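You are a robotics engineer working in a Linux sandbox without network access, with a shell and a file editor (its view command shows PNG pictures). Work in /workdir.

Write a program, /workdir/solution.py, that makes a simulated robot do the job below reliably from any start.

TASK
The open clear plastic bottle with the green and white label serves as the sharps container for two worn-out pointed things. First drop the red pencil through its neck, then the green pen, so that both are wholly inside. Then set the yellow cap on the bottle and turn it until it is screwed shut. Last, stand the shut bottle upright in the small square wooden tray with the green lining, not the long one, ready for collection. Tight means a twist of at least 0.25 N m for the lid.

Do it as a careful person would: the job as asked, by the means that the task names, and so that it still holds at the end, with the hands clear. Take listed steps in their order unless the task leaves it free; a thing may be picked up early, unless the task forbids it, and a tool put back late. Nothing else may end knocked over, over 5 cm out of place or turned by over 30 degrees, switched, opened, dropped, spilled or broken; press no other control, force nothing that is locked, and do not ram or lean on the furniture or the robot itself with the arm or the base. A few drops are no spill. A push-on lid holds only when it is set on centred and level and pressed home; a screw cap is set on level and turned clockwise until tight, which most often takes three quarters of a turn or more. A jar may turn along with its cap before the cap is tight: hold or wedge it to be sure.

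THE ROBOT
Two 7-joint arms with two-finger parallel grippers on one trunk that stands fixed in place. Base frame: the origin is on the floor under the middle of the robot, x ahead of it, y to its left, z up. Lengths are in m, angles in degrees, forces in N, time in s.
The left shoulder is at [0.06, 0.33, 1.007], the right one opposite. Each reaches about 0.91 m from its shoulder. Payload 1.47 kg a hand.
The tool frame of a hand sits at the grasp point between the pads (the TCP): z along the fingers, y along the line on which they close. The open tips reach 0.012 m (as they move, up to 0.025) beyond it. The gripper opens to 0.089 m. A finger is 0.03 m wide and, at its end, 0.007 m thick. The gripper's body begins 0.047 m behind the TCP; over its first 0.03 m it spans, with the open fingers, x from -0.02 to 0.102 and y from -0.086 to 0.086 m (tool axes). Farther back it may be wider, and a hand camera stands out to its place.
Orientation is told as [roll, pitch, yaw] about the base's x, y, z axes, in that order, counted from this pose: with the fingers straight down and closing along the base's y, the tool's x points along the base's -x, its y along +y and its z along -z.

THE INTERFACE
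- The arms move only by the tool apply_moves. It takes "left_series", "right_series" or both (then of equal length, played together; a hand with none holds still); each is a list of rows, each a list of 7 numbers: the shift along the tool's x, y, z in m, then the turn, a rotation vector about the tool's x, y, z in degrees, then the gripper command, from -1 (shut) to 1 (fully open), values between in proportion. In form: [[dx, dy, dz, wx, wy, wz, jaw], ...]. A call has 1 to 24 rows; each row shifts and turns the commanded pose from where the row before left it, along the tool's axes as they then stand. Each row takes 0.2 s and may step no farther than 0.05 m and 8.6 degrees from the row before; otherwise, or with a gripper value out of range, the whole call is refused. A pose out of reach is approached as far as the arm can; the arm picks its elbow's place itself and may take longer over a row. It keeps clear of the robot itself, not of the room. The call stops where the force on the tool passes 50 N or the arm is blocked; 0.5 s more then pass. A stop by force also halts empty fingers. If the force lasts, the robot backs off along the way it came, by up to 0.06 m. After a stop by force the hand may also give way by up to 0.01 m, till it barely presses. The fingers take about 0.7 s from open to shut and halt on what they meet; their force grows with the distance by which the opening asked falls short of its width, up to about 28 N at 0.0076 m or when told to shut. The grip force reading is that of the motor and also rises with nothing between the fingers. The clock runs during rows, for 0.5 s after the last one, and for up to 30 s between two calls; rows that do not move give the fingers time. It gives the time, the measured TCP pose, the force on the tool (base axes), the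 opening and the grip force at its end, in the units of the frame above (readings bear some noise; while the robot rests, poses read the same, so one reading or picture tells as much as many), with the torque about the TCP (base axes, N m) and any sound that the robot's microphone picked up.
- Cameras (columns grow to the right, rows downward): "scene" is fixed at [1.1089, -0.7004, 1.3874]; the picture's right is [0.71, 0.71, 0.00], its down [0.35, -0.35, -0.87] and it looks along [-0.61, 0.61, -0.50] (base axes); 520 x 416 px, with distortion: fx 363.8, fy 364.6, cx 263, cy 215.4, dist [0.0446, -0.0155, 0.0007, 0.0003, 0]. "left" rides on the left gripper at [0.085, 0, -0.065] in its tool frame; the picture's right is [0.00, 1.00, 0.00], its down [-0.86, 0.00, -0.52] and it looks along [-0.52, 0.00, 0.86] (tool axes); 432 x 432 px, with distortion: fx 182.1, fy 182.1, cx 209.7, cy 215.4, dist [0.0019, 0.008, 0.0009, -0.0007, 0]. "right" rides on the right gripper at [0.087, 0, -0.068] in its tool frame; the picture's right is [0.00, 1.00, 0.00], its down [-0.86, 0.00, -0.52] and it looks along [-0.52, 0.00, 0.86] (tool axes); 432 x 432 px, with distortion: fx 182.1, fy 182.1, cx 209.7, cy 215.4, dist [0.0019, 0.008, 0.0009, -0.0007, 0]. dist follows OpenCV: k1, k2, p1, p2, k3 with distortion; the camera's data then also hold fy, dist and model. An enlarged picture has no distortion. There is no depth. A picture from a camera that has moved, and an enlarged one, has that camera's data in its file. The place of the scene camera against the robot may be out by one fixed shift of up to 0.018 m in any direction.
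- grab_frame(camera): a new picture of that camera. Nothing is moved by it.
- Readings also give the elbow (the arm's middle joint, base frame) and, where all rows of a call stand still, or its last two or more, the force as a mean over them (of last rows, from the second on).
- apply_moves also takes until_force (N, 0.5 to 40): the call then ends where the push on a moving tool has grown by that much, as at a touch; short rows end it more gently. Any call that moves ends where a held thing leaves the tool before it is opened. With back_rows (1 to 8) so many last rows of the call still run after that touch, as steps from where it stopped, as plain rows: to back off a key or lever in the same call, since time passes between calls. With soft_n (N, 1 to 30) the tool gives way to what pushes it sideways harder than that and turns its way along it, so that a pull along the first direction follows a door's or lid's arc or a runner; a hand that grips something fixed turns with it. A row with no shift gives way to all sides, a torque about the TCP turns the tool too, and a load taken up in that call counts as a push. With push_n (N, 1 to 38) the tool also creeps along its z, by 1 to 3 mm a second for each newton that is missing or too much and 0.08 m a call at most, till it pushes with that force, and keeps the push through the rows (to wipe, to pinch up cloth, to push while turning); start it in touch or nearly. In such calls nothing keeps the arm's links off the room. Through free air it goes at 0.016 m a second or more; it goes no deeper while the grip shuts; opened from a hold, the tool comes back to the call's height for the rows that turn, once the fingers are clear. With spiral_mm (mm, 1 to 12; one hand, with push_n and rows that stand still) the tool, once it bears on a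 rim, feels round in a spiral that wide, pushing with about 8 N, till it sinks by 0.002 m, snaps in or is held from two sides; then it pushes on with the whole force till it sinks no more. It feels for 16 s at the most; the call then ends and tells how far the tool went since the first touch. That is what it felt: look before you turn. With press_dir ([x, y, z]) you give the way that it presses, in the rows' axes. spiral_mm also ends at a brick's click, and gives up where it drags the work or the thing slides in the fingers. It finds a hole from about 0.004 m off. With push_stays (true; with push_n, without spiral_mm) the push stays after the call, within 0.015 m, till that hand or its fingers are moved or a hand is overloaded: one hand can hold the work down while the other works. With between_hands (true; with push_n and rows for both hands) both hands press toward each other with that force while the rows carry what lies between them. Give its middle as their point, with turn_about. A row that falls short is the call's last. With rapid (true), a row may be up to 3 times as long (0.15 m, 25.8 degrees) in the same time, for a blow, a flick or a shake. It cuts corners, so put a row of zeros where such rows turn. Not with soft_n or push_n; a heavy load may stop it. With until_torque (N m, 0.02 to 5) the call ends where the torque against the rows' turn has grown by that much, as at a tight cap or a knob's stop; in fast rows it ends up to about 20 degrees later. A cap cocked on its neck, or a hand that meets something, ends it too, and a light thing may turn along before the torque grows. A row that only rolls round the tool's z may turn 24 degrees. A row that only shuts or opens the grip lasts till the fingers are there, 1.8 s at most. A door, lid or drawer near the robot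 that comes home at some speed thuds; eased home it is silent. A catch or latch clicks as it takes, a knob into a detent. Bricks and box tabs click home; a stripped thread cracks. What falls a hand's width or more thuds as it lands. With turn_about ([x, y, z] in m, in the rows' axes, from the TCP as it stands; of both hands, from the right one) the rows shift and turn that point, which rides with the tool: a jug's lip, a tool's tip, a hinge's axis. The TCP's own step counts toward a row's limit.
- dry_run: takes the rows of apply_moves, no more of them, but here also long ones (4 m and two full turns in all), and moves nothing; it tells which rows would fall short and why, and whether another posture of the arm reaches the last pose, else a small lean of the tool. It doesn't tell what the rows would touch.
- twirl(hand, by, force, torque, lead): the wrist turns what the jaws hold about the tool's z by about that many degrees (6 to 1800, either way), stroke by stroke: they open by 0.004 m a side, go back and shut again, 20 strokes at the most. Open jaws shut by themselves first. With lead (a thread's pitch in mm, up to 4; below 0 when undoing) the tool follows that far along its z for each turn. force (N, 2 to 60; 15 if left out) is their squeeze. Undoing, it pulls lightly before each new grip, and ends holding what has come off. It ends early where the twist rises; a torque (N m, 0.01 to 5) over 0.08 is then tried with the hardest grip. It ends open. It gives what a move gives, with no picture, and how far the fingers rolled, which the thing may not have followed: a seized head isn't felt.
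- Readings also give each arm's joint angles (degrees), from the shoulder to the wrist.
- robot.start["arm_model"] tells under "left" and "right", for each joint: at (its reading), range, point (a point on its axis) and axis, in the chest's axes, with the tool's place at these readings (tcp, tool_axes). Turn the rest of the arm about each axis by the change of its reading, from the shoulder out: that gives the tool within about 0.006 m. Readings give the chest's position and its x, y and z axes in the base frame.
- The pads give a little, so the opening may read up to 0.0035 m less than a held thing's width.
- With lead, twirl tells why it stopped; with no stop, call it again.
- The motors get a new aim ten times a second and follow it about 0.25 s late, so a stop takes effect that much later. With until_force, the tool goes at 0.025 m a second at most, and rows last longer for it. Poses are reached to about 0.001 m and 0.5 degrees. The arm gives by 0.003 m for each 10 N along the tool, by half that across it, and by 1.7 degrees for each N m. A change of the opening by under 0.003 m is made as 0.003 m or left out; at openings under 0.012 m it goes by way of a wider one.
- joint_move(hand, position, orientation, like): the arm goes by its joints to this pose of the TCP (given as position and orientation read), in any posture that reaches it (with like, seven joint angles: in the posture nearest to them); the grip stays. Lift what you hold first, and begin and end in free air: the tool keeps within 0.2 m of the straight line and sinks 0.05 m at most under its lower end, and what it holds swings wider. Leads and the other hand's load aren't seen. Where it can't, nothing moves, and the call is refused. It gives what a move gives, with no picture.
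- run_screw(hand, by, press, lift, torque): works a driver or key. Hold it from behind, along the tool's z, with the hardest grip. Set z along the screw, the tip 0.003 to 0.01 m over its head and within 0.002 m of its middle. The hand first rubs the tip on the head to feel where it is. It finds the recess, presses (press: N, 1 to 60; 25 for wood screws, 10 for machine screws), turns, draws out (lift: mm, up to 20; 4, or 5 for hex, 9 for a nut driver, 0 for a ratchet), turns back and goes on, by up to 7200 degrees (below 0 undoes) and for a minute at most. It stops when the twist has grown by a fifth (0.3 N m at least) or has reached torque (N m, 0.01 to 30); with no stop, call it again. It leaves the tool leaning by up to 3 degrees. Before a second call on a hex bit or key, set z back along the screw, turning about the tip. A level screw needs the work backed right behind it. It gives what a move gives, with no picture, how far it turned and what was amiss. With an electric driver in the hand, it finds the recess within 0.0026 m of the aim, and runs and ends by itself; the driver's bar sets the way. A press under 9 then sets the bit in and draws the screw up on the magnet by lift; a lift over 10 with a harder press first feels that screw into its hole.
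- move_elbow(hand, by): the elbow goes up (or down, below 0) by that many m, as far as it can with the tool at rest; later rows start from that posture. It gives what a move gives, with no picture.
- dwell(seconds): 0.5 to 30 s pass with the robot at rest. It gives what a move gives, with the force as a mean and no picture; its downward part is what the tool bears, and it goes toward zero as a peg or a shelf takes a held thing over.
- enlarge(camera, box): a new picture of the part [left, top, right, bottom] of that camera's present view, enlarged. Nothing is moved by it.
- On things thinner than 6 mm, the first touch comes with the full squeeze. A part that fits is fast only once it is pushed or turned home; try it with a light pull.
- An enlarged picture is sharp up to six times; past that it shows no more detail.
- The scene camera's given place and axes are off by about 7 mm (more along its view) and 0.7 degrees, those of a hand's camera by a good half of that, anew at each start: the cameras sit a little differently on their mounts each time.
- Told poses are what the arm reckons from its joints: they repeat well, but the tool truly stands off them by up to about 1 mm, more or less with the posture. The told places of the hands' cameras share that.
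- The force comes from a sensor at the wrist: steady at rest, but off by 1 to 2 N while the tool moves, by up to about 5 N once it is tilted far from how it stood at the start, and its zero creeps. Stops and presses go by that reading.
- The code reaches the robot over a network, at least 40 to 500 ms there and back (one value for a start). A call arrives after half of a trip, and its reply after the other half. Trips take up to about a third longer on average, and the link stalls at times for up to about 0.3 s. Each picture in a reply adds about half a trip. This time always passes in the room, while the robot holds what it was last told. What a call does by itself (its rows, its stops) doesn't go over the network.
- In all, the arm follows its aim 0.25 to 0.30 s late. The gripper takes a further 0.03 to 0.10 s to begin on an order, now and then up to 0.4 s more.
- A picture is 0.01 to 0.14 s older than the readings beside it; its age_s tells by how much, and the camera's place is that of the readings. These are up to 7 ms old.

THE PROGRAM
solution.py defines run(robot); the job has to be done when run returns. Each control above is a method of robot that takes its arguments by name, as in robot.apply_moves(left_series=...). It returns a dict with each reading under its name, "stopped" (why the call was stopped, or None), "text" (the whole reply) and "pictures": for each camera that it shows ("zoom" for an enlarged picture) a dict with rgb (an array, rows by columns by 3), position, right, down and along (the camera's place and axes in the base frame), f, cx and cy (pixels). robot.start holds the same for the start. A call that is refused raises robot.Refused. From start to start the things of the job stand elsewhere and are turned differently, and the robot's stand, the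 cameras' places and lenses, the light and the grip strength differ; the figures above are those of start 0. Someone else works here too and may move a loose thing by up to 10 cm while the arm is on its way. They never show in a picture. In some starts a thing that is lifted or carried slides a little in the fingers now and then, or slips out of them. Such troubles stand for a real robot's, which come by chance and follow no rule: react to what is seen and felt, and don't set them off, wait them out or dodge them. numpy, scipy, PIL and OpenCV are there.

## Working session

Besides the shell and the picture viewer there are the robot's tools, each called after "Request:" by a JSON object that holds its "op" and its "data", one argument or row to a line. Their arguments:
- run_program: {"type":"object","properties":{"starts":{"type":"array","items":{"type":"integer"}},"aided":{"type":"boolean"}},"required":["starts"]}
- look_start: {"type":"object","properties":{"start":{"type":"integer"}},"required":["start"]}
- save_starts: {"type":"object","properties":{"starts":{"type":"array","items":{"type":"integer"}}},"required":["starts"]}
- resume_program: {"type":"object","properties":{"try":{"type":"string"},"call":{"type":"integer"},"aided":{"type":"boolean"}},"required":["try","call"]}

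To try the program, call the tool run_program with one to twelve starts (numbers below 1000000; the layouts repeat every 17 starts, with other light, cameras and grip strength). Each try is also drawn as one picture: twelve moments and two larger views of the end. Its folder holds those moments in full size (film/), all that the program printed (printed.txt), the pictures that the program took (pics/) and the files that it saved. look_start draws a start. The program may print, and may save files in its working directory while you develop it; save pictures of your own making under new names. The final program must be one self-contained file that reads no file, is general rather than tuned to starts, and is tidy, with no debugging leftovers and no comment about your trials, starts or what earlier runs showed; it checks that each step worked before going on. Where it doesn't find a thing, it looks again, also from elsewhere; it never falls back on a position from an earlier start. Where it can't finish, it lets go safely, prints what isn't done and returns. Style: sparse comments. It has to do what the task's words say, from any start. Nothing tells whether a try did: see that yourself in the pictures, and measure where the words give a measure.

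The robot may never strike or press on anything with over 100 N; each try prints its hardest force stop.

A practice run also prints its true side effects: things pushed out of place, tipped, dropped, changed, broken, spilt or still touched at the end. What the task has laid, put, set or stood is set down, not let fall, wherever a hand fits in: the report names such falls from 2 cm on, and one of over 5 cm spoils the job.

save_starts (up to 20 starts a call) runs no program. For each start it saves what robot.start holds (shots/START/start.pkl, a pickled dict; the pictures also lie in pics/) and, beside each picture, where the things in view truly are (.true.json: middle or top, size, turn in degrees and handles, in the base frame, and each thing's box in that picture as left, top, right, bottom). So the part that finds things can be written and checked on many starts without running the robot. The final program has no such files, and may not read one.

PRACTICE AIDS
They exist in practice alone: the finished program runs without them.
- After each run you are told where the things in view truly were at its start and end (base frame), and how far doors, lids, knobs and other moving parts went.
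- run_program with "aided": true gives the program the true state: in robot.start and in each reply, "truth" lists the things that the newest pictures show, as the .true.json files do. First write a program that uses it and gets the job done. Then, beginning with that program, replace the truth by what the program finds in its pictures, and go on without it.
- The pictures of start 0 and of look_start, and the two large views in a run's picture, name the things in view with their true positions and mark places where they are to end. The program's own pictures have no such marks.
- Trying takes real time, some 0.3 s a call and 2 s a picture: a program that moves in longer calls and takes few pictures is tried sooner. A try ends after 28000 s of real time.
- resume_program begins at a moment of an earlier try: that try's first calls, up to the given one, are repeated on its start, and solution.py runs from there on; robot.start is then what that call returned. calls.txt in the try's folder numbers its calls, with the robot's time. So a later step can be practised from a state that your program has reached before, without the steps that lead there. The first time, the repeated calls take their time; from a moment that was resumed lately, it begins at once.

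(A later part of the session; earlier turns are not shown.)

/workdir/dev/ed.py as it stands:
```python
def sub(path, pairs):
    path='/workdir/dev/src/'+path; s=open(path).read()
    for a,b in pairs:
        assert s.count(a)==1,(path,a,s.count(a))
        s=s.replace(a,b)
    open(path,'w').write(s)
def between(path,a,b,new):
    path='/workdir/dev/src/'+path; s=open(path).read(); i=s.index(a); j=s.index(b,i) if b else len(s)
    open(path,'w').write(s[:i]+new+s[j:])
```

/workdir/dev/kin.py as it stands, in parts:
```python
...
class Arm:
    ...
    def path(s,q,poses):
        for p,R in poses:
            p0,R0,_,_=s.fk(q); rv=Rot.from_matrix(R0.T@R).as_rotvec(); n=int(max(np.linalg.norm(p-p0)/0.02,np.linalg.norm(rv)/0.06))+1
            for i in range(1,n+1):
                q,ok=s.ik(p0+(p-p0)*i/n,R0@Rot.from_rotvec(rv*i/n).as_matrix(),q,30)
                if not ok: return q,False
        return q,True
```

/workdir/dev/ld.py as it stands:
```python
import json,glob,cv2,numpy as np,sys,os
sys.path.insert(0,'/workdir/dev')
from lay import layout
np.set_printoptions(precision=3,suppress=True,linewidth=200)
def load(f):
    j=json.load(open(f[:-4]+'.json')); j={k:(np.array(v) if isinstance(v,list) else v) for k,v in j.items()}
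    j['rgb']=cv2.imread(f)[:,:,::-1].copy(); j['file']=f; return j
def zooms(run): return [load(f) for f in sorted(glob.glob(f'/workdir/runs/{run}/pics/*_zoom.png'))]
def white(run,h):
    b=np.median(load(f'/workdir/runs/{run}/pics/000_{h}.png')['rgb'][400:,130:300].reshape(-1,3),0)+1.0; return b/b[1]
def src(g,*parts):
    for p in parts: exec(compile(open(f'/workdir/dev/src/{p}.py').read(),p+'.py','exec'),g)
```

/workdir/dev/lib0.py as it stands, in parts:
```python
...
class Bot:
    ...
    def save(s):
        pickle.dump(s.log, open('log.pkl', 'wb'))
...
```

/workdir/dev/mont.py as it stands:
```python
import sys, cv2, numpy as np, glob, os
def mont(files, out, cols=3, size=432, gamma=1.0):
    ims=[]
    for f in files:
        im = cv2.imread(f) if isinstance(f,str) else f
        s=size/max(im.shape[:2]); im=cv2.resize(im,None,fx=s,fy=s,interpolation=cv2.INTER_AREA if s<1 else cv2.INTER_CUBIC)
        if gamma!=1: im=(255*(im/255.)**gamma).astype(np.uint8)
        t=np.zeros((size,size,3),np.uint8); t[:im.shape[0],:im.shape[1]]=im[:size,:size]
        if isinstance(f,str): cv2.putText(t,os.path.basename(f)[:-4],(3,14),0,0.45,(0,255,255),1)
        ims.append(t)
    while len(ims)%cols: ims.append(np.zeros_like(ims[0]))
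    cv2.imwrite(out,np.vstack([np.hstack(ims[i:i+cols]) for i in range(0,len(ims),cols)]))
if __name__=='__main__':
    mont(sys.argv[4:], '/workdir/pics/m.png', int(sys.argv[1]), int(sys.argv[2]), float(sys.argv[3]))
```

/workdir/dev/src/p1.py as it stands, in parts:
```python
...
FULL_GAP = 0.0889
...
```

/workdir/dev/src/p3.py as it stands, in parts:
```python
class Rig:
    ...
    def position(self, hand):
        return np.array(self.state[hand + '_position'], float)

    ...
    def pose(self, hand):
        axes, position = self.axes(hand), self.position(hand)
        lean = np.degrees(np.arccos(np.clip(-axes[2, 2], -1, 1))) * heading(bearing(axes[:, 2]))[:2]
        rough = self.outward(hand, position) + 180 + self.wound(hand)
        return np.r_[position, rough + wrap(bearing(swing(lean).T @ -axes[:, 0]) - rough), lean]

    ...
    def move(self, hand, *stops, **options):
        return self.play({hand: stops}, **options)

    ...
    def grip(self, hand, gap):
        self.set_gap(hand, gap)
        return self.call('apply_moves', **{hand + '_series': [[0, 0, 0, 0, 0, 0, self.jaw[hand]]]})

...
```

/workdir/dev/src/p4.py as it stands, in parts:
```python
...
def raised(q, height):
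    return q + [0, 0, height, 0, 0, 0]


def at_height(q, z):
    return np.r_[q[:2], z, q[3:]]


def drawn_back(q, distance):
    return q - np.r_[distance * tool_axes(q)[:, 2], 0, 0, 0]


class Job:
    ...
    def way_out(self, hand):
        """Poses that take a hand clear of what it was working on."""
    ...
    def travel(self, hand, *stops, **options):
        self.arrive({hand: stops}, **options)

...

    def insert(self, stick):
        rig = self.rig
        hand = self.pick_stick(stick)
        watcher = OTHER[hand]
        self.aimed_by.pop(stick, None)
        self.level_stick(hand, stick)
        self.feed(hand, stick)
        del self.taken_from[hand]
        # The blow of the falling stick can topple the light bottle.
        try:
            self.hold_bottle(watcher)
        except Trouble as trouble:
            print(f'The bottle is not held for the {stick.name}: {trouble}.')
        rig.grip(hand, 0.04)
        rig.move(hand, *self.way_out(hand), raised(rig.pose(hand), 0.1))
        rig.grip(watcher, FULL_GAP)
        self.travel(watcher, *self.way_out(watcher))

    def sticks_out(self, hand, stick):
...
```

```bash
cd /workdir && sed -n 322,385p dev/src/p4.py; cat dev/src/p2.py
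```

```text
        shares = np.linspace(0, 1, 15)[:, None]
        path, turns = q[:3] + shares[..., None] * (places - q[:3]), q[3] + shares * (yaws - q[3])
        stick = [(path + along * heading(turns), 0.005) for along in (0.06, 0.09)]
        clear = room(hand_outline(path, turns, 0.01) + stick, bottle)
        suits = ((clear.min(0) > np.minimum(clear[0], 0.017) - 0.002) & (apart(places, self.bottle) > 0.16)
                 & (room(holder_outline(places, self.approach(hand, places)), bottle) > 0.02)
                 & (apart(places, rig.shoulder[hand]) < 0.68) & (SIDE[hand] * (places - self.bottle)[:, 1] > 0.03))
        cost = apart(places, q) + apart(places, self.bottle) / 2 + 2 * np.abs(places[:, 0] - middle)
        best = np.where(suits, cost, np.inf).argmin()
        return pose(places[best], yaws[best]) if suits[best] else None

    def stick_hand(self, tip, way):
        def awkward(hand):
            q, shoulder = self.stick_grasp(hand, tip, way), self.rig.shoulder[hand]
            beyond = max(apart(q, shoulder) - 0.705, apart(self.bottle, shoulder) - 0.87, 0)
            return beyond, self.turning_pose(hand, q) is None, hand == 'left'
        return min(HANDS, key=awkward)

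    def pick_stick(self, stick):
        """Grips the stick, the other hand waiting by the bottle; gives the hand that holds it."""
        rig = self.rig
        tip, way = self.find(stick.name, self.stick_finder(stick))

        def suits(bottle, margin=0.01):
            return room(hand_outline(tip - STICK_GRIP * way, bearing(-way), 0.03), [(bottle, BOTTLE_RADIUS)]) > margin

        self.make_room(suits)
        hand = self.stick_hand(tip, way)
        watcher, q = OTHER[hand], self.stick_grasp(hand, tip, way)
        self.park(hand)
        if rig.sightings[watcher]:
            self.sight_ring(watcher, self.beside_neck(watcher))
        else:
            self.measure_neck(watcher)
        rig.set_gap(hand, 0.03)
        self.travel(watcher, raised(rig.swung_aside(watcher, 30), 0.05))
        self.travel(hand, at_height(q, TRAVEL + 0.1), at_height(q, TRAVEL))
        for height, radius, tolerance in ((0.13, 0.2, 0.025), (0.045, 0.11, 0.015)):
            if not suits(self.bottle, 0):
                raise Trouble(f'the {stick.name} lies too near the bottle')
            self.travel(hand, raised(q, height))
            middle = tip - stick.length / 2 * way
            found = find_lying([rig.look(hand, middle, radius)], around(middle, 0.13), stick, self.bottle, tip)
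            note('stick', stick.name, found, find_lying.dbg[:4])  #dbg
            if found is None or apart(found[0], tip) > tolerance or found[1] @ way < 0.97:
                raise Trouble(f'the {stick.name} was no longer where it had been seen')
            tip, way = found
            q = self.stick_grasp(hand, tip, way, near=q[3])
        self.take(hand, stick.name, q)
        return hand

    def level_stick(self, hand, stick):
        """Turns the held stick point down, low over the middle of the table, where a fall does least harm."""
        rig = self.rig
        held = rig.pose(hand)
        q = self.turning_pose(hand, held)
        if q is None:
            q = at_height(held, TRAVEL)
        self.travel(hand, at_height(held, q[2]), q, step=0.03)
        toward = self.approach(hand, q)
        level = pose(q[:3] + 0.1 * UP, rig.unwound(hand, q, toward), 90, toward)
        rig.roll(hand, level[3])
        self.check_grip(hand, stick.name)
        self.travel(hand, level)

class View:
    """An undistorted picture with its camera's corrected place and its colour maps."""

    def __init__(self, picture, mount, white):
        self.picture = picture
        self.told_axes = np.array([picture[k] for k in ('right', 'down', 'along')], float).T
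        self.eye, self.axes = self.camera(mount)
        rgb = cv2.GaussianBlur((picture['rgb'] / white).astype(np.float32), (0, 0), 0.7)
        r, g, b = cv2.split(rgb)
        self.light = np.log(rgb.mean(2) + 6)
        level = np.maximum(r, g) + 8
        self.colour = {'yellow': (np.minimum(r, g) - b - np.maximum(r - 1.4 * g, 0)) / level,
                       'red': (r - g - np.abs(g - b)) / level,
                       'green': (g - np.maximum(r, b)) / level}

    def camera(self, mount):
        return (self.picture['position'] + self.told_axes @ mount[:3],
                self.told_axes @ Rotation.from_rotvec(mount[3:]).as_matrix())

    def project(self, points):
        seen = (points - self.eye) @ self.axes
        depth = np.maximum(seen[..., 2:], 1e-3)
        return self.picture['f'] * seen[..., :2] / depth + [self.picture['cx'], self.picture['cy']]

    def shows(self, points):
        pixels = self.project(points)
        return np.all((pixels > 1) & (pixels < np.array(self.light.shape[::-1]) - 2), -1)

    def sample(self, image, points):
        """The image's values at a two-dimensional array of points in the room."""
        pixels = self.project(points).astype(np.float32)
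        return np.vstack([cv2.remap(image, part, None, cv2.INTER_LINEAR, borderMode=cv2.BORDER_REPLICATE)
                          for part in np.array_split(pixels, len(pixels) // 30000 + 1)])

    def pixel_size(self, point):
        return np.linalg.norm(point - self.eye) / self.picture['f']


def level_grid(area, z, step):
    x, y = np.meshgrid(np.arange(*area[0], step), np.arange(*area[1], step), indexing='ij')
    return np.stack([x, y, np.full_like(x, z)], -1)


def around(point, reach):
    return [(point[0] - reach, point[0] + reach), (point[1] - reach, point[1] + reach)]


def fit_outline(view, image, outline, guess, spans, plane=UP):
    """Fits a flat outline(parameters) -> (points, outward normals) to where the image falls off outward.

    Gives the parameters and the share of the outline that lies on a clear edge.
    """
    guess = np.r_[guess, 0.0]
    for span in spans:
        points, outward = outline(guess[:-1])
        normals = np.cross(np.cross(plane, outward), points - view.eye)
        normals *= (np.sign((normals * outward).sum(1)) / np.linalg.norm(normals, axis=1))[:, None]
        pixel = view.pixel_size(points[0])
        span = max(span, 2.5 * pixel)
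        steps = guess[-1] + np.linspace(span, -span, 61)
        profiles = view.sample(image, points[:, None] + steps[:, None] * normals[:, None])
        rise = ndimage.gaussian_filter1d(np.maximum.accumulate(profiles, 1), 4, axis=1, order=1, mode='nearest')
        edges = points + steps[rise.argmax(1), None] * normals
        weight = np.clip(rise.max(1) / 0.006, 0, 1) * view.shows(points)
        scale = max(span / 6, pixel / 2)

        # The last parameter takes up blur and rounded corners, which swell the outline evenly.
        def misfit(p, start=guess):
            off = ((outline(p[:-1])[0] - edges) * normals).sum(1) + p[-1]
            return np.r_[weight * off / scale, 10 * (p - start), p[-1] / 0.001]

        guess = least_squares(misfit, guess, loss='cauchy', x_scale=0.001).x
    view.swell = guess[-1]  #dbg
    view.share = np.mean((np.abs(misfit(guess)[:len(weight)]) < 2) & (weight > 0.6))  #dbg
    return guess[:-1], np.mean((np.abs(misfit(guess)[:len(weight)]) < 2) & (weight > 0.6))


def near_arc(view, centres, radius, z, spread, count):
    """Points and outward normals on the camera's side of level circles."""
    facing = bearing(view.eye - centres)
    normals = heading(np.asarray(facing)[..., None] + np.linspace(-spread, spread, count))
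    return (centres * [1, 1, 0] + z * UP)[..., None, :] + radius * normals, normals


def fit_round(view, centre, radius, z, spread=88, slack=0.003):
    """The centre of a yellow cylinder's lower edge from its near arc, or None."""
    normals = near_arc(view, centre, radius, z, spread, 45)[1]
    found, share = fit_outline(view, view.colour['yellow'], lambda c: (at(c, z) + radius * normals, normals),
                               centre[:2], (slack, slack / 2, 0.0015, 0.001))
    return at(found, z) if share > 0.5 else None


def ring_scores(view, centres, spared):
    """How well a ring shows at these places; so many fifths of its arc may have something yellow behind them."""
    yellow = view.colour['yellow']
    band = view.sample(yellow, near_arc(view, centres, RING_RADIUS - 0.0005, RING + 0.002, 100, 20)[0])
    beyond = view.sample(yellow, near_arc(view, centres, RING_RADIUS + 0.004, RING - 0.001, 100, 20)[0])
    contrast = np.sort((band - np.maximum(beyond, 0.05)).reshape(-1, 5, 4).mean(2), 1)
    return (contrast[:, spared:].mean(1) + contrast[:, spared]) / 2


def cap_scores(view, centres):
    yellow = view.colour['yellow']
    face = view.sample(yellow, near_arc(view, centres, 0.6 * CAP_RADIUS, TABLE + CAP_HEIGHT, 160, 9)[0])
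    beyond = near_arc(view, centres, CAP_RADIUS + 0.006, TABLE, 165, 12)[0]
    beyond[:, [0, 1, 2, 9, 10, 11], 2] += CAP_HEIGHT
    return (face.mean(1) + face.min(1)) / 2 - np.sort(np.maximum(view.sample(yellow, beyond), 0.05), 1)[:, 6:].mean(1)


def best_place(views, scores, least, area, z, step):
    """Where the views agree most with a yellow pattern and with each other: the best view and the place, or None."""
    grid = level_grid(area, z, step)
    table = np.zeros((len(views),) + grid.shape[:2])
    for view, sheet in zip(views, table):
        size = 2 * int(0.017 / view.pixel_size(grid.mean((0, 1)))) + 3
        close = view.sample(cv2.dilate(view.colour['yellow'], np.ones((size, size))), grid)
        worth = view.shows(grid) & (close > 0.2)
        if worth.any():
            sheet[worth] = np.maximum(scores(view, grid[worth]), 0)
    nearby = ndimage.maximum_filter(table, 2 * int(0.013 / step) + 1, axes=(1, 2))
    total = (1.2 * table + nearby.sum(0) - nearby) * (table > least)
    index, i, j = np.unravel_index(total.argmax(), total.shape)
    best_place.score = nearby[:, i, j], total.max(), (total * (apart(grid, grid[i, j]) > 0.04)).max()  #dbg
    return (views[index], grid[i, j]) if total.any() else None


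def find_ring(views, area, spared=1):
    """The bottle's axis, from the yellow ring on its neck."""
    found = best_place(views, lambda view, centres: ring_scores(view, centres, spared), 0.12, area, RING, 0.0015)
    centre = found and fit_round(*found, RING_RADIUS, RING)
    # The cap, once on, hides the sides of the arc.
    return fit_round(*found, RING_RADIUS, RING, spread=55) if found and centre is None else centre


def find_cap(views, area):
    found = best_place(views, cap_scores, 0.15, area, TABLE, 0.0025)
    return found and fit_round(*found, CAP_RADIUS, TABLE, slack=0.007)


def square(centre, yaw, half, z, count):
    """Points and outward normals along the four sides of a level square."""
    normals = np.repeat(heading(yaw + np.arange(0, 360, 90)), count, 0)
    along = np.tile(np.linspace(-0.75, 0.75, count), 4)[:, None] * np.cross(UP, normals)
    return at(centre, z) + half * (normals + along), normals


def along_sides(view, colour, places, yaw, half, z):
    points = places[:, None] * [1, 1, 0] + square((0, 0), yaw, half, z, 5)[0]
    return view.sample(view.colour[colour], points).reshape(-1, 4, 5).mean(2)


def rim_contrast(view, places, yaw):
    """How clearly each side of the tray's wooden rim stands out, were the tray at these places."""
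    return (along_sides(view, 'yellow', places, yaw, TRAY_HALF + 0.003, TRAY_RIM)
            - along_sides(view, 'yellow', places, yaw, TRAY_HALF + 0.018, TRAY_RIM))


def find_tray(views, area):
    """The middle of the empty small tray: a green square with a wooden rim on all four sides."""
    best = (0.09, None, None, None)
    grid = level_grid(area, TRAY_FLOOR, 0.003).reshape(-1, 3)
    for view in views:
        inside = grid[:, None] + 0.022 * heading(np.arange(0, 360, 45))
        lining = np.sort(view.sample(view.colour['green'], inside), 1)[:, 1]
        places = grid[(lining > 0.05) & view.shows(inside).all(1)]
        for yaw in range(0, 90, 6) if len(places) else ():
            rim = rim_contrast(view, places, yaw)
            green = along_sides(view, 'green', places, yaw, 0.026, TRAY_FLOOR)
            score = np.minimum(rim.min(1), 0.1) + rim.mean(1) / 2 + np.minimum(green.min(1) - 0.1, 0)
            if score.max() > best[0]:
                best = (score.max(), view, places[score.argmax()], yaw)
    find_tray.dbg = best  #dbg
    _, view, centre, yaw = best
    if view is None:
        return None

    def lining_edge(p):
        points, normals = square(p, np.degrees(p[2] / TRAY_HALF), TRAY_HALF, TRAY_FLOOR, 12)
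        points[((view.eye - points) * normals).sum(1) > 0, 2] = TRAY_RIM
        return points, normals

    found, share = fit_outline(view, view.colour['green'], lining_edge, np.r_[centre[:2], np.radians(yaw) * TRAY_HALF],
                               (0.005, 0.003, 0.002))
    return at(found, TRAY_FLOOR) if share > 0.6 else None


def behind_bottle(view, points, bottle):
    """Which points the bottle's labelled body stands in front of."""
    hidden = np.zeros(points.shape[:-1], bool)
    for z in np.arange(TABLE + 0.04, TABLE + 0.14, 0.015):
        crossing = points + (view.eye - points) * (z - points[..., 2:]) / (view.eye[2] - points[..., 2:])
        hidden |= np.linalg.norm((crossing - bottle)[..., :2], axis=-1) < BOTTLE_RADIUS + 0.008
    return hidden


def bands(view, stick, origin, axes, extent, angles, bottle=None):
    """The likeliest places of a stick's coloured band in the plane of two axes: score, middle and direction."""
    step, half = 0.0015, (stick.band[1] - stick.band[0]) / 2
    grid = origin + level_grid(extent, 0, step)[..., :2] @ axes
    colour = view.sample(view.colour[stick.colour], grid)
    thin = cv2.morphologyEx(cv2.GaussianBlur(colour, (0, 0), 0.8), cv2.MORPH_TOPHAT,
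                            cv2.getStructuringElement(cv2.MORPH_ELLIPSE, (15, 15)))
    thin = np.clip(np.minimum(thin - 0.05, 2 * colour) / 0.22, 0, 1) * view.shows(grid)
    if bottle is not None:
        thin *= ~behind_bottle(view, grid, bottle)
    size = int((half + 0.015) / step)
    offsets = np.stack(np.mgrid[-size:size + 1, -size:size + 1], -1) * step
    scores = []
    for angle in angles:
        along, across = (np.abs(offsets @ heading(angle + a)[:2]) for a in (0, 90))
        band = (along < half) & (across < 0.002)
        flanks = (along < half) & (across > 0.009) & (across < 0.02)
        ends = (along > half + 0.003) & (along < half + 0.012) & (across < 0.002)
        kernel = band / band.sum() - 2 * flanks / flanks.sum() - 0.3 * ends / ends.sum()
        scores.append(cv2.filter2D(thin, -1, kernel.astype(np.float32), borderType=cv2.BORDER_CONSTANT))
    score, angle = np.max(scores, 0), np.array(angles)[np.argmax(scores, 0)]

    def edge(p):
        along, across = (heading(np.degrees(p[2] / half) + a)[:2] @ axes for a in (0, 90))
        run = np.linspace(-0.95, 0.95, 24)[:, None] * half * along
        cut = np.linspace(-0.4, 0.4, 3)[:, None] * stick.radius * across
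        side, end = stick.radius * across, half * along
        points = np.vstack([run + side, run - side, cut + end, cut - end])
        return origin + p[:2] @ axes + points, np.repeat([across, -across, along, -along], [24, 24, 3, 3], 0)

    for _ in range(4):
        peak = np.unravel_index(score.argmax(), score.shape)
        if score[peak] < 0.25:
            return
        guess = np.r_[axes @ (grid[peak] - origin), np.radians(angle[peak]) * half]
        p = fit_outline(view, view.colour[stick.colour], edge, guess, (0.004, 0.002), np.cross(*axes))[0]
        yield score[peak], origin + p[:2] @ axes, heading(np.degrees(p[2] / half))[:2] @ axes
        score[np.linalg.norm(grid - grid[peak], axis=-1) < 0.04] = 0


def pointedness(view, stick, middle, way):
    """How much the stick's two ends look as they should if it points this way; about 1 if they do."""
    tip = middle + sum(stick.band) / 2 * way

    def ridge(image, start, end):
        line = tip - np.linspace(start, end, 8)[:, None] * way
        strip = view.sample(image, line + np.array([0, -0.01, 0.01])[:, None, None] * np.cross(UP, way)).mean(1)
        return strip[0] - strip[1:].mean()

    if not view.shows(np.array([tip - 0.008 * way, tip - stick.band[1] * way])).all():
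        return 0
    if stick is PENCIL:
        red = view.colour['red']
        return (ridge(view.colour['yellow'], 0.005, 0.012) + ridge(red, 0.164, 0.17) - ridge(red, 0.153, 0.159)
                - max(ridge(red, -0.012, 0.004), 0)) / 0.3
    light = view.light
    return (ridge(light, 0.008, 0.017) - max(ridge(light, 0.024, 0.04), ridge(light, 0.045, 0.051))) / 0.6


def lies_free(view, stick, middle, way):
    """The share of the band that has the same plain ground on both sides."""
    line = middle + np.linspace(-0.5, 0.5, 20)[:, None] * (stick.band[1] - stick.band[0]) * way
    flanks = line + np.array([-0.021, -0.013, 0.013, 0.021])[:, None, None] * np.cross(UP, way)
    plain = np.ptp(view.sample(view.light, flanks), axis=0) < 0.8
    return np.mean(plain & (view.sample(view.colour[stick.colour], flanks).max(0) < 0.17))


def find_lying(views, area, stick, bottle, last_tip=None):
    """The tip of a stick that lies on the table and the way it points, or None."""
    best, found = 0.8, None
    find_lying.dbg = []  #dbg
    for view in views:
        for score, middle, way in bands(view, stick, (TABLE + stick.radius) * UP, np.eye(3)[:2], area,
                                        range(0, 180, 4), bottle):
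            score -= max(0.8 - lies_free(view, stick, middle, way), 0)
            ends = [(middle + sum(stick.band) / 2 * w, w) for w in (way, -way)]
            known = [end for end in ends if last_tip is not None and apart(end[0], last_tip) < 0.015]
            for tip, way in known or ends:
                cue = max(pointedness(view, stick, middle, way), 0.5 * len(known))
                find_lying.dbg.append((round(float(score), 2), round(float(cue), 2)))  #dbg
                if cue > 0.3 and score + 0.4 * min(cue, 1.2) > best:
                    best, found = score + 0.4 * min(cue, 1.2), (tip, way)
    return found


def shades(view, grid):
    """Brightness and colours on a grid, scaled so that on the bare table they change by under 1 a step."""
    return [view.sample(image, grid) / limit
            for image, limit in ((view.light, 0.06), (view.colour['green'], 0.025), (view.colour['yellow'], 0.03))]


def front_edge(views):
    """How far ahead the table begins."""
    grid = level_grid([(0.33, 0.6), (-0.45, 0.45)], TABLE, 0.0025)
    change = 0
    for view in views:
        slopes = [ndimage.gaussian_filter(shade, 2, order=(1, 0)) for shade in shades(view, grid)]
        change += (np.clip(slopes, -0.25, 0.25) * view.shows(grid)).mean(2)
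    front_edge.dbg = np.linalg.norm(change, axis=0)  #dbg
    return grid[np.linalg.norm(change, axis=0).argmax(), 0, 0]


def bare_reach(views, area):
    """A grid on the table and how far the table is bare about each of its points."""
    step = 0.0025
    grid = level_grid(area, TABLE, step)
    bare = np.zeros(grid.shape[:2], bool)
    for view in views:
        slope = np.max([ndimage.gaussian_gradient_magnitude(shade, 1.2) for shade in shades(view, grid)], 0)
        bare |= ndimage.binary_erosion((slope < 1) & view.shows(grid), iterations=3)
    return grid, (ndimage.distance_transform_edt(bare) + 3) * step
```

```bash
cd /workdir && cat dev/src/x_rare.py; cat dev/lg.py dev/pic.py dev/t10.py; ls; ls runs 2>/dev/null | tail -20; ls tries 2>/dev/null | tail -20
```

```text
_sight, _feed = Job.sight_stick, Job.feed
seen = {'pencil': 0, 'pen': 0}
fed = {'pencil': 0, 'pen': 0}


def _biased(self, hand, stick, tip, way):
    ring, tip, way = _sight(self, hand, stick, tip, way)
    seen[stick.name] += 1
    if seen[stick.name] == 1:
        tip = tip + [0, 0, 0.011 if stick is PENCIL else -0.017]
    return ring, tip, way


def _refusing(self, hand, stick):
    _feed(self, hand, stick)
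    fed[stick.name] += 1
    if fed[stick.name] == 1 and stick is PENCIL:
        self.travel(hand, raised(self.rig.pose(hand), 0.07))
        raise Trouble('forced')


def _lefty(self, tip, way):
    def awkward(hand):
        q, shoulder = self.stick_grasp(hand, tip, way), self.rig.shoulder[hand]
        beyond = max(apart(q, shoulder) - 0.705, apart(self.bottle, shoulder) - 0.87, 0)
        return beyond, self.turning_pose(hand, q) is None, hand == 'right'
    hand = min(HANDS, key=awkward)
    print(hand, [awkward(h) for h in HANDS])
    return hand


Job.sight_stick, Job.feed, Job.stick_hand = _biased, _refusing, _lefty


def run(robot):
    job = Job(robot)
    job.persist('drop the pencil in', lambda: job.drop_in(PENCIL)) and job.persist('drop the pen in', lambda: job.drop_in(PEN))
import sys,re
f=sys.argv[1]; a=float(sys.argv[2]) if len(sys.argv)>2 else 0; b=float(sys.argv[3]) if len(sys.argv)>3 else 1e9; allm=len(sys.argv)>4
for l in open(f'/workdir/runs/{f}/log.txt'):
    t=float(l.split('#')[0])
    if not a<=t<=b: continue
    if ' move ' in l and not allm and l.strip().endswith(']'): continue
    print(re.sub(r'\s+',' ',l.replace('array','').replace('np.float32','').replace('np.float64',''))[:230])
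import sys,glob,subprocess
# pic.py RUN call call ... : montage of the zoom pictures taken at these call numbers
run=sys.argv[1]; calls=[l.split() for l in open(f'/workdir/runs/{run}/calls.txt')]
en=[int(c[0]) for c in calls if c[0].isdigit() and c[-1]=='enlarge']; fs=sorted(glob.glob(f'/workdir/runs/{run}/pics/*_zoom.png'))
sel=[fs[en.index(int(c))] for c in sys.argv[2:]]; print(sel)
subprocess.run(['python3','/workdir/dev/mont.py',str(min(len(sel),3)),'400','0.8']+sel)
import sys; sys.path.insert(0,'dev')
from ld import *
g=globals(); src(g,'p1','p2')
def zoom_at(run,call):
    calls=[l.split() for l in open(f'/workdir/runs/{run}/calls.txt')]
    en=[int(c[0]) for c in calls if c[0].isdigit() and c[-1]=='enlarge']; fs=sorted(glob.glob(f'/workdir/runs/{run}/pics/*_zoom.png'))
    return load(fs[en.index(call)])
if __name__=='__main__':
  run='026_start95'
  for c in (150,152,179,181,214,216,239,241):
    v=View(zoom_at(run,c),np.zeros(6),white(run,'right'))
    tip=np.array([0.593,-0.343,0.755]); way=heading(-17.)
    mid=tip-0.071*way
    print(c,find_lying([v],around(mid,0.13),PEN,np.array([0.55,-0.07,RING]),tip),find_lying.dbg[:4])
    for s,m,w in list(bands(v,PEN,(TABLE+PEN.radius)*UP,np.eye(3)[:2],around(mid,0.13),range(0,180,4)))[:1]:
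        for ww in (w,-w):
            t=m+sum(PEN.band)/2*ww
            line=t-np.linspace(-0.004,0.056,16)[:,None]*ww
            strip=v.sample(v.light,line+np.array([0,-0.01,0.01])[:,None,None]*np.cross(UP,ww))
            print('  ',ww[:2],pointedness(v,PEN,m,ww),np.round(strip[0]-strip[1:].mean(0),1))
dev
pics
runs
shots
solution.py
start0
026_start103
026_start104
026_start105
026_start106
026_start95
026_start96
026_start97
026_start98
026_start99
027_start99
028_start99
029_start99
030_start99
031_start99
032_start87
032_start88
032_start93
032_start94
032_start95
032_start99
```

```bash
cd /workdir && python3 dev/lg.py 032_start94 0 1000 all | tail -40; tail -25 runs/032_start94/calls.txt; ls runs/032_start94 runs/032_start94/film
```

```text
303.8#159 move right [0.542, -0.092, 0.821, 361.015, 0.0, 0.0] rows 3 miss [0.7, -0.1, 1.0, -0.0, -0.1, -0.1] j [-35, 90, 99, 105, -88, 99, -111] 
303.8#160 stick pen (([ 0.4495, -0.093 , 0.755 ]), ([-0.9997, -0.0241, -0. ])) [(0.91, 0.51), (0.43, 0.0), (0.43, 0.0), (0.38, 0.0)] 
305.3#161 move right [0.534, -0.091, 0.796, 361.379, 0.0, 0.0] rows 1 miss [-0.2, 0.7, -0.4, 0.2, 0.0, 0.0] j [-36, 92, 96, 107, -90, 97, -110] 
306.9#162 move right [0.534, -0.091, 0.776, 361.379, 0.0, 0.0] rows 4 miss [-0.4, -1.0, -0.2, -0.4, -0.2, -0.0] j [-36, 94, 95, 108, -92, 96, -110] 
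308.0#163 move right [0.534, -0.091, 0.776, 361.379, 0.0, 0.0] rows 2 miss [0.2, 0.2, -0.1, 0.2, -0.1, -0.1] j [-36, 93, 94, 108, -92, 96, -110] 
309.2#164 took pen 0.01 [ 0.0002 0.0002 -0.0001 0.2207 -0.1 -0.0028] [0.2, -0.3, -0.1] 
311.3#165 move right [0.625, -0.06, 0.806, 361.6, 0.0, 0.0] rows 6 miss [-0.6, -0.2, 0.4, 0.0, 0.1, 0.0] j [-21, 90, 97, 82, -91, 97, -121] 
315.1#166 roll right 291 0.2 
318.2#167 move right [0.625, -0.06, 0.906, 70.546, 29.975, 84.862] rows 12 miss [-0.1, -1.0, 0.4, -0.5, 0.5, -0.2] j [-59, 118, 83, 117, -56, 14, 119] 
321.2#168 move right [0.603, -0.028, 0.906, 85.226, 7.491, 89.688] rows 7 miss [0.4, 0.0, 0.7, 0.2, -0.3, 0.0] j [-54, 116, 88, 110, -38, 31, 105] 
321.2#168 move left [0.442, 0.113, 1.103, -4.774, 45.84, -3.829] rows 7 miss [0.3, 0.9, -0.3, 0.1, -0.4, 0.3] j [45, -34, -6, 142, -44, 41, -120] 
321.2#169 held 0.52 0.46296296296296297 [ 0.0597 -0. 0.004 ] [ 0.9773 -0. -0.2121] [ 0. -0. 0.0169] 
321.2#169 ring [0.5726 0.1031 0.9475] [0.5722 0.1031 0.9475] 
324.1#170 move right [0.572, 0.103, 1.056, 85.226, 8.51, 101.89] rows 8 miss [-0.3, 0.2, -0.0, -0.1, 0.2, 0.0] j [-33, 106, 98, 112, -16, 8, 96] 
326.3#171 move right [0.572, 0.103, 0.998, 85.226, 8.51, 101.89] rows 12 miss [-0.6, -0.0, 31.2, -0.2, 0.4, 0.0] j [-34, 109, 96, 112, -17, 9, 93] stopped in row 7 (right hand): the force on the tool changed by as much as was aske
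326.3#172 held 0.55 0.5185185185185185 [ 0.0716 -0. -0.0007] [ 0.9698 0. -0.2439] [ 0. -0. 0.0173] 
326.3#172 inserted 0.031178375000992964 [0.5736 0.1026 0.9475] [0.5722 0.1031 0.9475] [0.5729 0.1174 0.9479] [0.573 0.1178 0.963 ] 
327.8#173 move right [0.572, 0.103, 1.068, 85.072, 8.903, 101.912] rows 1 miss [-0.2, 0.2, -0.6, -0.1, 0.0, -0.1] j [-33, 104, 98, 113, -14, 7, 96] 
328.9#174 move left [0.442, 0.113, 1.103, -4.774, 45.84, -3.829] rows 2 miss [0.3, -0.0, 0.4, 0.2, 0.1, -0.0] j [45, -35, -6, 142, -45, 40, -119] 
328.9#175 near left bottle 0.012 [0.5724 0.1029 0.9475] (([0.3957]), (0.4748748421669007), (0.0)) 0.9111111111111111 0.0006595847242751623 
330.5#176 move right [0.571, 0.086, 1.052, 85.199, 8.715, 103.75] rows 2 miss [0.4, 0.2, 0.2, 0.2, -0.5, -0.1] j [-36, 108, 98, 114, -15, 10, 93] 
333.7#177 move right [0.571, 0.086, 0.994, 85.199, 8.715, 103.75] rows 12 miss [0.4, -0.1, 0.4, 0.1, -0.4, -0.1] j [-37, 112, 94, 113, -8, 12, 82] 
333.7#178 held 0.55 0.5185185185185185 [ 0.0737 -0. 0.0004] [ 0.9736 -0. -0.2281] [ 0. -0. 0.0177] 
333.7#178 inserted 0.0004196278732736536 [0.5716 0.1035 0.9475] [0.5724 0.1029 0.9475] [0.5728 0.1044 0.9135] [0.5728 0.1037 0.963 ] 
338.9#179 move left [0.483, 0.167, 1.097, 139.731, 35.824, -33.799] rows 20 miss [0.4, -0.9, -0.2, -0.3, -0.5, -0.3] j [42, -36, -23, 146, 17, 23, -36] 
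343.8#180 move left [0.524, 0.222, 1.09, 283.89, 25.703, -63.807] rows 20 miss [-0.4, 0.7, 0.1, -0.1, 0.2, 0.7] j [38, -19, -44, 132, 65, 58, 62] 
344.8#181 move left [0.526, 0.224, 1.09, 291.098, 25.197, -65.308] rows 1 miss [0.5, -0.2, 0.6, 0.0, 0.2, -0.2] j [38, -17, -45, 131, 68, 62, 68] 
346.8#182 move left [0.526, 0.224, 0.865, 291.098, 25.197, -65.308] rows 6 miss [-1.8, 0.7, -0.5, 0.2, -0.0, -0.1] j [35, 24, -50, 136, 96, 84, 31] 
348.0#183 move left [0.547, 0.168, 0.865, 291.098, 25.197, -65.308] rows 2 miss [0.5, -0.9, 0.3, 0.1, -0.2, -0.1] j [39, 24, -44, 133, 103, 78, 34] 
349.8#184 move left [0.57, 0.11, 0.865, 291.098, 25.197, -65.308] rows 5 miss [-0.9, -0.4, -0.2, -0.5, -0.3, 0.2] j [44, 26, -41, 129, 110, 73, 36] 
350.9#185 move left [0.57, 0.11, 0.865, 291.098, 25.197, -65.308] rows 2 miss [1.0, 0.5, -0.2, -0.2, -0.0, -0.2] j [43, 27, -41, 128, 110, 74, 36] 
352.9#186 hold 0.0616 [-0.1, 0.3, -0.1] 
355.8#188 move right [0.571, 0.086, 1.094, 85.114, 8.745, 103.933] rows 4 miss [0.1, 0.1, 0.7, -0.1, 0.2, -0.1] j [-35, 101, 100, 114, -3, 8, 89] 
360.5#190 move left [0.53, 0.215, 1.09, 290.781, 25.072, -65.571] rows 9 miss [-0.3, -0.1, -0.9, 0.3, 0.2, 0.1] j [40, -16, -46, 131, 69, 61, 67] 
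365.3#191 move left [0.487, 0.165, 1.096, 146.743, 35.308, -35.422] rows 20 miss [0.5, 0.8, 0.2, -0.0, -0.2, -0.1] j [42, -35, -24, 146, 21, 23, -33] 
370.0#192 move left [0.444, 0.116, 1.103, 2.415, 45.337, -5.354] rows 20 miss [0.2, -0.3, 0.9, 0.3, 0.0, 0.2] j [43, -35, -6, 142, -42, 38, -114] 
371.2#193 move left [0.442, 0.113, 1.103, -4.801, 45.839, -3.85] rows 2 miss [0.0, -0.8, -1.2, -0.3, 0.1, 0.0] j [44, -34, -6, 142, -45, 40, -120] 
371.2#194 near left bottle 0.012 [0.5725 0.1025 0.9475] (([0.391]), (0.46919481754302983), (0.0)) 0.8666666666666667 0.0006644100079567255 
371.2#195 after -0.046795264 -0.12478999 
371.2#195 DONE drop the pen in 
171 326.3 s apply_moves
172 326.6 s enlarge
173 327.8 s apply_moves
174 328.9 s apply_moves
175 329.2 s enlarge
176 330.5 s apply_moves
177 333.7 s apply_moves
178 334.0 s enlarge
179 338.9 s apply_moves
180 343.8 s apply_moves
181 344.8 s apply_moves
182 346.8 s apply_moves
183 348.0 s apply_moves
184 349.8 s apply_moves
185 350.9 s apply_moves
186 352.9 s apply_moves
187 354.2 s apply_moves
188 355.8 s apply_moves
189 357.1 s apply_moves
190 360.5 s apply_moves
191 365.3 s apply_moves
192 370.0 s apply_moves
193 371.2 s apply_moves
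194 371.4 s enlarge
195 371.9 s enlarge
runs/032_start94:
calls.txt
film
film.png
log.txt
pics
printed.txt
solution.py

runs/032_start94/film:
00_0s.png
01_22s.png
02_49s.png
03_70s.png
04_91s.png
05_111s.png
06_140s.png
07_170s.png
08_216s.png
09_257s.png
10_318s.png
11_372s.png
```

```bash
cd /workdir && for r in runs/0*; do if [ -f $r/log.txt ]; then echo "$r $(grep -c 'heard' $r/log.txt) $(grep -c 'DONE drop' $r/log.txt)"; fi; done | tail -60
```

```text
runs/014_start24 2 0
runs/014_start28 3 2
runs/014_start42 2 2
runs/014_start51 1 2
runs/014_start53 2 2
runs/014_start55 2 2
runs/015_start24 2 1
runs/015_start56 2 2
runs/015_start57 3 2
runs/015_start58 2 2
runs/015_start59 1 2
runs/015_start62 2 2
runs/015_start64 2 2
runs/015_start65 2 2
runs/018_start24 2 2
runs/018_start56 2 2
runs/018_start57 2 2
runs/018_start66 2 2
runs/018_start67 2 2
runs/018_start68 2 2
runs/018_start69 2 2
runs/018_start70 2 2
runs/019_start71 2 2
runs/019_start72 2 2
runs/019_start73 2 2
runs/019_start74 2 2
runs/019_start75 2 2
runs/019_start76 2 2
runs/019_start77 1 2
runs/019_start78 4 2
runs/019_start79 2 2
runs/019_start80 2 2
runs/019_start81 2 2
runs/019_start82 2 2
runs/020_start24 0 0
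runs/020_start28 0 0
runs/020_start51 0 0
runs/020_start53 0 0
runs/020_start56 0 0
runs/020_start57 0 0
runs/020_start58 0 0
runs/020_start77 0 0
runs/020_start78 0 0
runs/020_start79 0 0
runs/021_start66 2 2
runs/021_start67 2 2
runs/021_start68 2 2
runs/021_start69 2 2
runs/021_start70 2 2
runs/021_start71 0 2
runs/021_start73 2 2
runs/021_start74 2 2
runs/023_start84 2 2
runs/023_start89 2 2
runs/032_start87 2 2
runs/032_start88 2 2
runs/032_start93 2 2
runs/032_start94 1 2
runs/032_start95 2 2
runs/032_start99 3 2
```

```bash
cd /workdir && cp solution.py dev/exp_rare_built.py && cat > solution.py <<'E'
import numpy as np
from PIL import Image
def run(robot):
    def shot(tag):
        p = robot.enlarge(camera='right', box=[110,150,310,350])['pictures']['zoom']
        Image.fromarray(p['rgb']).save(f'h_{tag}_r.png')
        p = robot.enlarge(camera='scene', box=[240,110,340,210])['pictures']['zoom']
        Image.fromarray(p['rgb']).save(f'h_{tag}_s.png')
    print(robot.start['text'][:600])
    shot('a')
    r = robot.apply_moves(right_series=[[0,0,0,0,0,0,2*0.04/0.0889-1]])
    print(r['text'][:900])
    shot('b')
    r = robot.dwell(seconds=2)
    print(r['text'][:300])
    shot('c')
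    r = robot.apply_moves(right_series=[[0,0,0,0,0,0,1]])
    print(r['text'][:900])
    shot('d')
E
```

```text
(no output)
```

Request:
{"op": "resume_program", "data": {
  "try": "032_start94",
  "call": 186
}}

```text
start 94: the program ran to its end; ended at 362 s after 11 calls; force stops 0; side effects: water is still touched; picture: runs/033_start94/film.png
truly, at the start (base frame, m): pencil middle [0.549, -0.186, 0.754], turned -129.0 degrees; water bottle middle [0.575, 0.104, 0.856], turned 174.0 degrees; pen middle [0.53, -0.091, 0.755], turned -178.0 degrees; weighing tray top [0.546, 0.302, 0.755], turned -109.0 degrees
truly, at the end (base frame, m): pencil middle [0.579, 0.101, 0.84], turned 121.0 degrees; water bottle middle [0.574, 0.102, 0.857], turned 173.0 degrees; pen middle [0.566, 0.115, 0.824], turned -93.0 degrees; weighing tray top [0.546, 0.302, 0.755], turned -109.0 degrees; lid middle [0.63, 0.17, 0.756], turned -90.0 degrees; weighing tray middle [0.546, 0.302, 0.758], turned -109.0 degrees; score card middle [0.81, 0.01, 0.75], turned -86.0 degrees; sponge middle [0.8, 0.315, 0.766]; rubber stamp middle [0.92, 0.14, 0.789], turned -80.0 degrees; clock rocker middle [0.819, -0.22, 0.813], turned to -6.0 degrees (shut -6.0, open 6.0); chess clock middle [0.813, -0.22, 0.779], turned -90.0 degrees; ink pad lid middle [0.989, 0.145, 0.769], turned to -0.0 degrees (shut 0.0, open 130.0); ink pad middle [0.989, 0.145, 0.757], turned -90.0 degrees
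truly, parts that move: clock rocker turns from -6 (shut) to 6 (open) degrees: -6 at the start, -6 to -6 on the way, -6 at the end; battery lid turns from 0 (shut) to 88 (open) degrees: -0 at the start, -0 to -0 on the way, -0 at the end; ink pad lid turns from 0 (shut) to 130 (open) degrees: -0 at the start, -0 to -0 on the way, -0 at the end
n force: [-0.27, 0.36, 0.09]
left_ft_torque: [-0.06, -0.04, 0.11]
left_finger_gap: 0.0616
left_grasp_force: 19.1
left_joint angles: [43.3, 26.9, -41.1, 128.5, 109.8, 74.0, 36.1]
left_elbow: [0.2061, 0.24, 1.2498]
right_position: [0.5716, 0.086, 0.9937]
right_orientation: [179.7, -76.0, -94.3]
right_wrist_force: [0.3, -0.5, -0.1]
right_mean force: [0.3, -0.45, -0.11]
right_ft_torque: [0.01, -0.05, 0.08]
right_finger_gap: 0.0096
right_grasp_force: 27.7
right_joint 
time: 355.2
left_position: [0.5706, 0.1112, 0.865]
left_orientation: [0.4, -70.2, -69.4]
left_wrist_force: [-0.3, 0.3, -0.1]
left_mean force: [-0.24, 0.3, -0.02]
left_ft_torque: [-0.04, -0.06, 0.13]
left_finger_gap: 0.0616
left_grasp_force: 19.6
left_joint angles: [43.3, 26.9, -41.1, 128.5, 109.8, 74.0, 36.1]
left_elbow: [0.2061, 0.24, 1.2498]
right_position: [0.5713, 0.0861, 0.9935]
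right_orientation: [179.6, -75.7, -94.5]
right_wrist_force: [0.4, -0.1, -0.2]
right_mean force: [0.39, -0.33, -0.09]
right_ft_torque: [0.04, -0.06, 0.09]
right_finger_gap: 0.0396
right_grasp_force: 0.1
right_joint angles: [-37.4, 112.8, 93.9, 113.5, -8.6, 11.8, 81.6]
right_elbow: [0.3082, -0.4528, 0.8968]
right joints allow a turn about the tool's z of: [140.0, -270.0]
chest position: [0.0001, -0.0, 1.007]
chest axes: [[1.0, 0.0, 0.0], [0.0, 1.0, 0.0], [0.0, 0.0, 1.0]]
time: 359.0
left_position: [0.5706, 0.1112, 0.865]
left_orientation: [0.4, -70.2, -69.4]
left_wrist_force: [-0.4, 0.4, 0.0]
left_mean force: [-0.27, 0.32, -0.07]
left_ft_torque: [-0.05, -0.05, 0.13]
left_finger_gap: 0.0616
left_grasp_force: 19.3
left_joint angles: [43.3, 26.9, -41.1, 128.5, 109.8, 7
time: 361.3
left_position: [0.5706, 0.1112, 0.865]
left_orientation: [0.4, -70.2, -69.4]
left_wrist_force: [-0.3, 0.4, -0.2]
left_mean force: [-0.27, 0.4, -0.04]
left_ft_torque: [-0.08, -0.04, 0.1]
left_finger_gap: 0.0616
left_grasp_force: 19.6
left_joint angles: [43.3, 26.9, -41.1, 128.5, 109.8, 74.0, 36.1]
left_elbow: [0.2061, 0.24, 1.2498]
right_position: [0.5713, 0.0861, 0.9935]
right_orientation: [179.6, -75.7, -94.5]
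right_wrist_force: [0.5, -0.1, -0.1]
right_mean force: [0.51, -0.07, -0.11]
right_ft_torque: [0.03, -0.06, 0.1]
right_finger_gap: 0.0884
right_grasp_force: 0.0
right_joint angles: [-37.4, 112.8, 93.9, 113.5, -8.6, 11.8, 81.6]
right_elbow: [0.307, -0.4528, 0.8968]
right joints allow a turn about the tool's z of: [140.0, -270.0]
chest position: [0.0001, -0.0, 1.007]
chest axes: [[1.0, 0.0, 0.0], [0.0, 1.0, 0.0], [0.0, 0.0, 1.0]]
heard: thud
```

```bash
cd /workdir && cat dev/mont.py; python3 dev/mont.py 4 400 1 runs/033_start94/h_[abcd]_r.png runs/033_start94/h_[abcd]_s.png
```

```text
import sys, cv2, numpy as np, glob, os
def mont(files, out, cols=3, size=432, gamma=1.0):
    ims=[]
    for f in files:
        im = cv2.imread(f) if isinstance(f,str) else f
        s=size/max(im.shape[:2]); im=cv2.resize(im,None,fx=s,fy=s,interpolation=cv2.INTER_AREA if s<1 else cv2.INTER_CUBIC)
        if gamma!=1: im=(255*(im/255.)**gamma).astype(np.uint8)
        t=np.zeros((size,size,3),np.uint8); t[:im.shape[0],:im.shape[1]]=im[:size,:size]
        if isinstance(f,str): cv2.putText(t,os.path.basename(f)[:-4],(3,14),0,0.45,(0,255,255),1)
        ims.append(t)
    while len(ims)%cols: ims.append(np.zeros_like(ims[0]))
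    cv2.imwrite(out,np.vstack([np.hstack(ims[i:i+cols]) for i in range(0,len(ims),cols)]))
if __name__=='__main__':
    mont(sys.argv[4:], '/workdir/pics/m.png', int(sys.argv[1]), int(sys.argv[2]), float(sys.argv[3]))
```

View /workdir/pics/m.png

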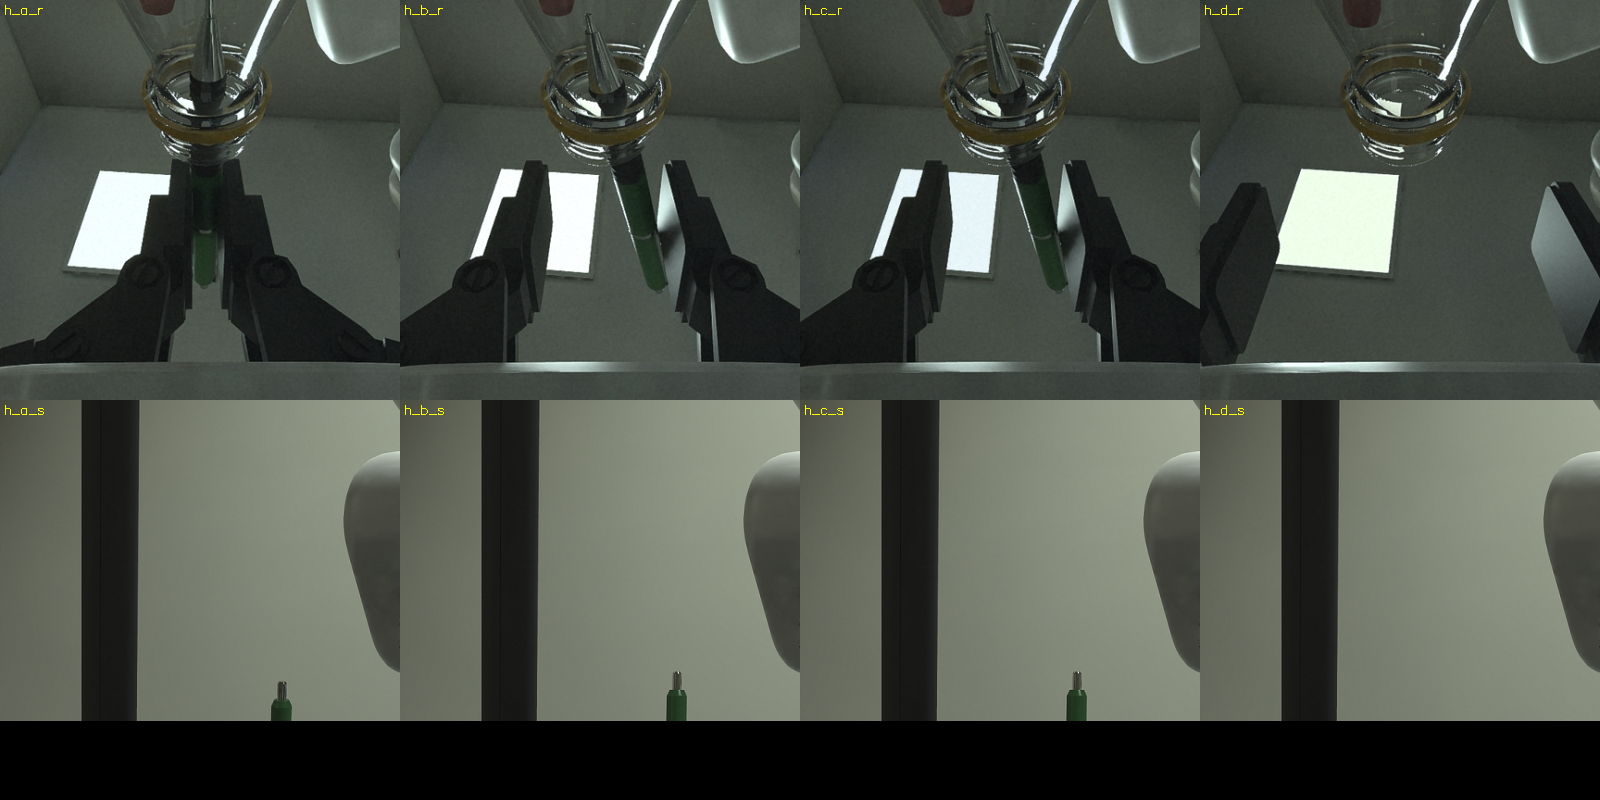

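```bash
cd /workdir && python3 - <<'E'
import sys; sys.path.insert(0,'dev')
from ed import *
sub('p4.py',[("""        rig.grip(hand, 0.04)
        rig.move(hand, *self.way_out(hand), raised(rig.pose(hand), 0.1))
        rig.grip(watcher, FULL_GAP)
        self.travel(watcher, *self.way_out(watcher))
""","""        self.release(hand)
        rig.grip(watcher, FULL_GAP)
        self.travel(watcher, *self.way_out(watcher))
"""),
("""    def insert(self, stick):
""","""    def release(self, hand):
        \"\"\"Opens wide and draws back before rising, so that a clip caught on a finger comes off over the neck.\"\"\"
        rig = self.rig
        rig.grip(hand, FULL_GAP)
        q = at_height(drawn_back(rig.pose(hand), 0.025), rig.position(hand)[2])
        rig.move(hand, q, q, raised(q, 0.1))

    def insert(self, stick):
""")])
E
cat > dev/src/x_rel.py <<'E'


def run(robot):
    job = Job(robot)
    job.rig.jaw['left'] = 2 * 0.054 / FULL_GAP - 1
    job.release('right')
    print(job.rig.state['text'][-300:])
E
python3 - <<'E'
import pickle
E
grep -n "robot.start" dev/src/p3.py
```

```text
7:        self.state = dict(robot.start)
13:            picture = robot.start['pictures'][h]
```

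```bash
cd /workdir && cat > solution.py <<'E'
import numpy as np
from PIL import Image
from scipy.spatial.transform import Rotation
def run(robot):
    def shot(tag):
        p = robot.enlarge(camera='right', box=[110,100,310,300])['pictures']['zoom']
        Image.fromarray(p['rgb']).save(f'h_{tag}_r.png')
    r = robot.apply_moves(right_series=[[0,0,0,0,0,0,1]])
    print(r['text'][-60:], r['left_wrist_force'], r['right_wrist_force'])
    shot('a')
    axes = Rotation.from_euler('xyz', r['right_orientation'], degrees=True).as_matrix() @ np.diag([-1.,1,-1])
    back = axes.T @ (-0.025*axes[:,2]*[1,1,0]); up = axes.T @ [0,0,0.0333]
    r = robot.apply_moves(right_series=[list(back)+[0,0,0,1],[0]*6+[1]]+3*[list(up)+[0,0,0,1]])
    print(r['text'][-60:], r['stopped'])
    shot('b')
E
```

```text
(no output)
```

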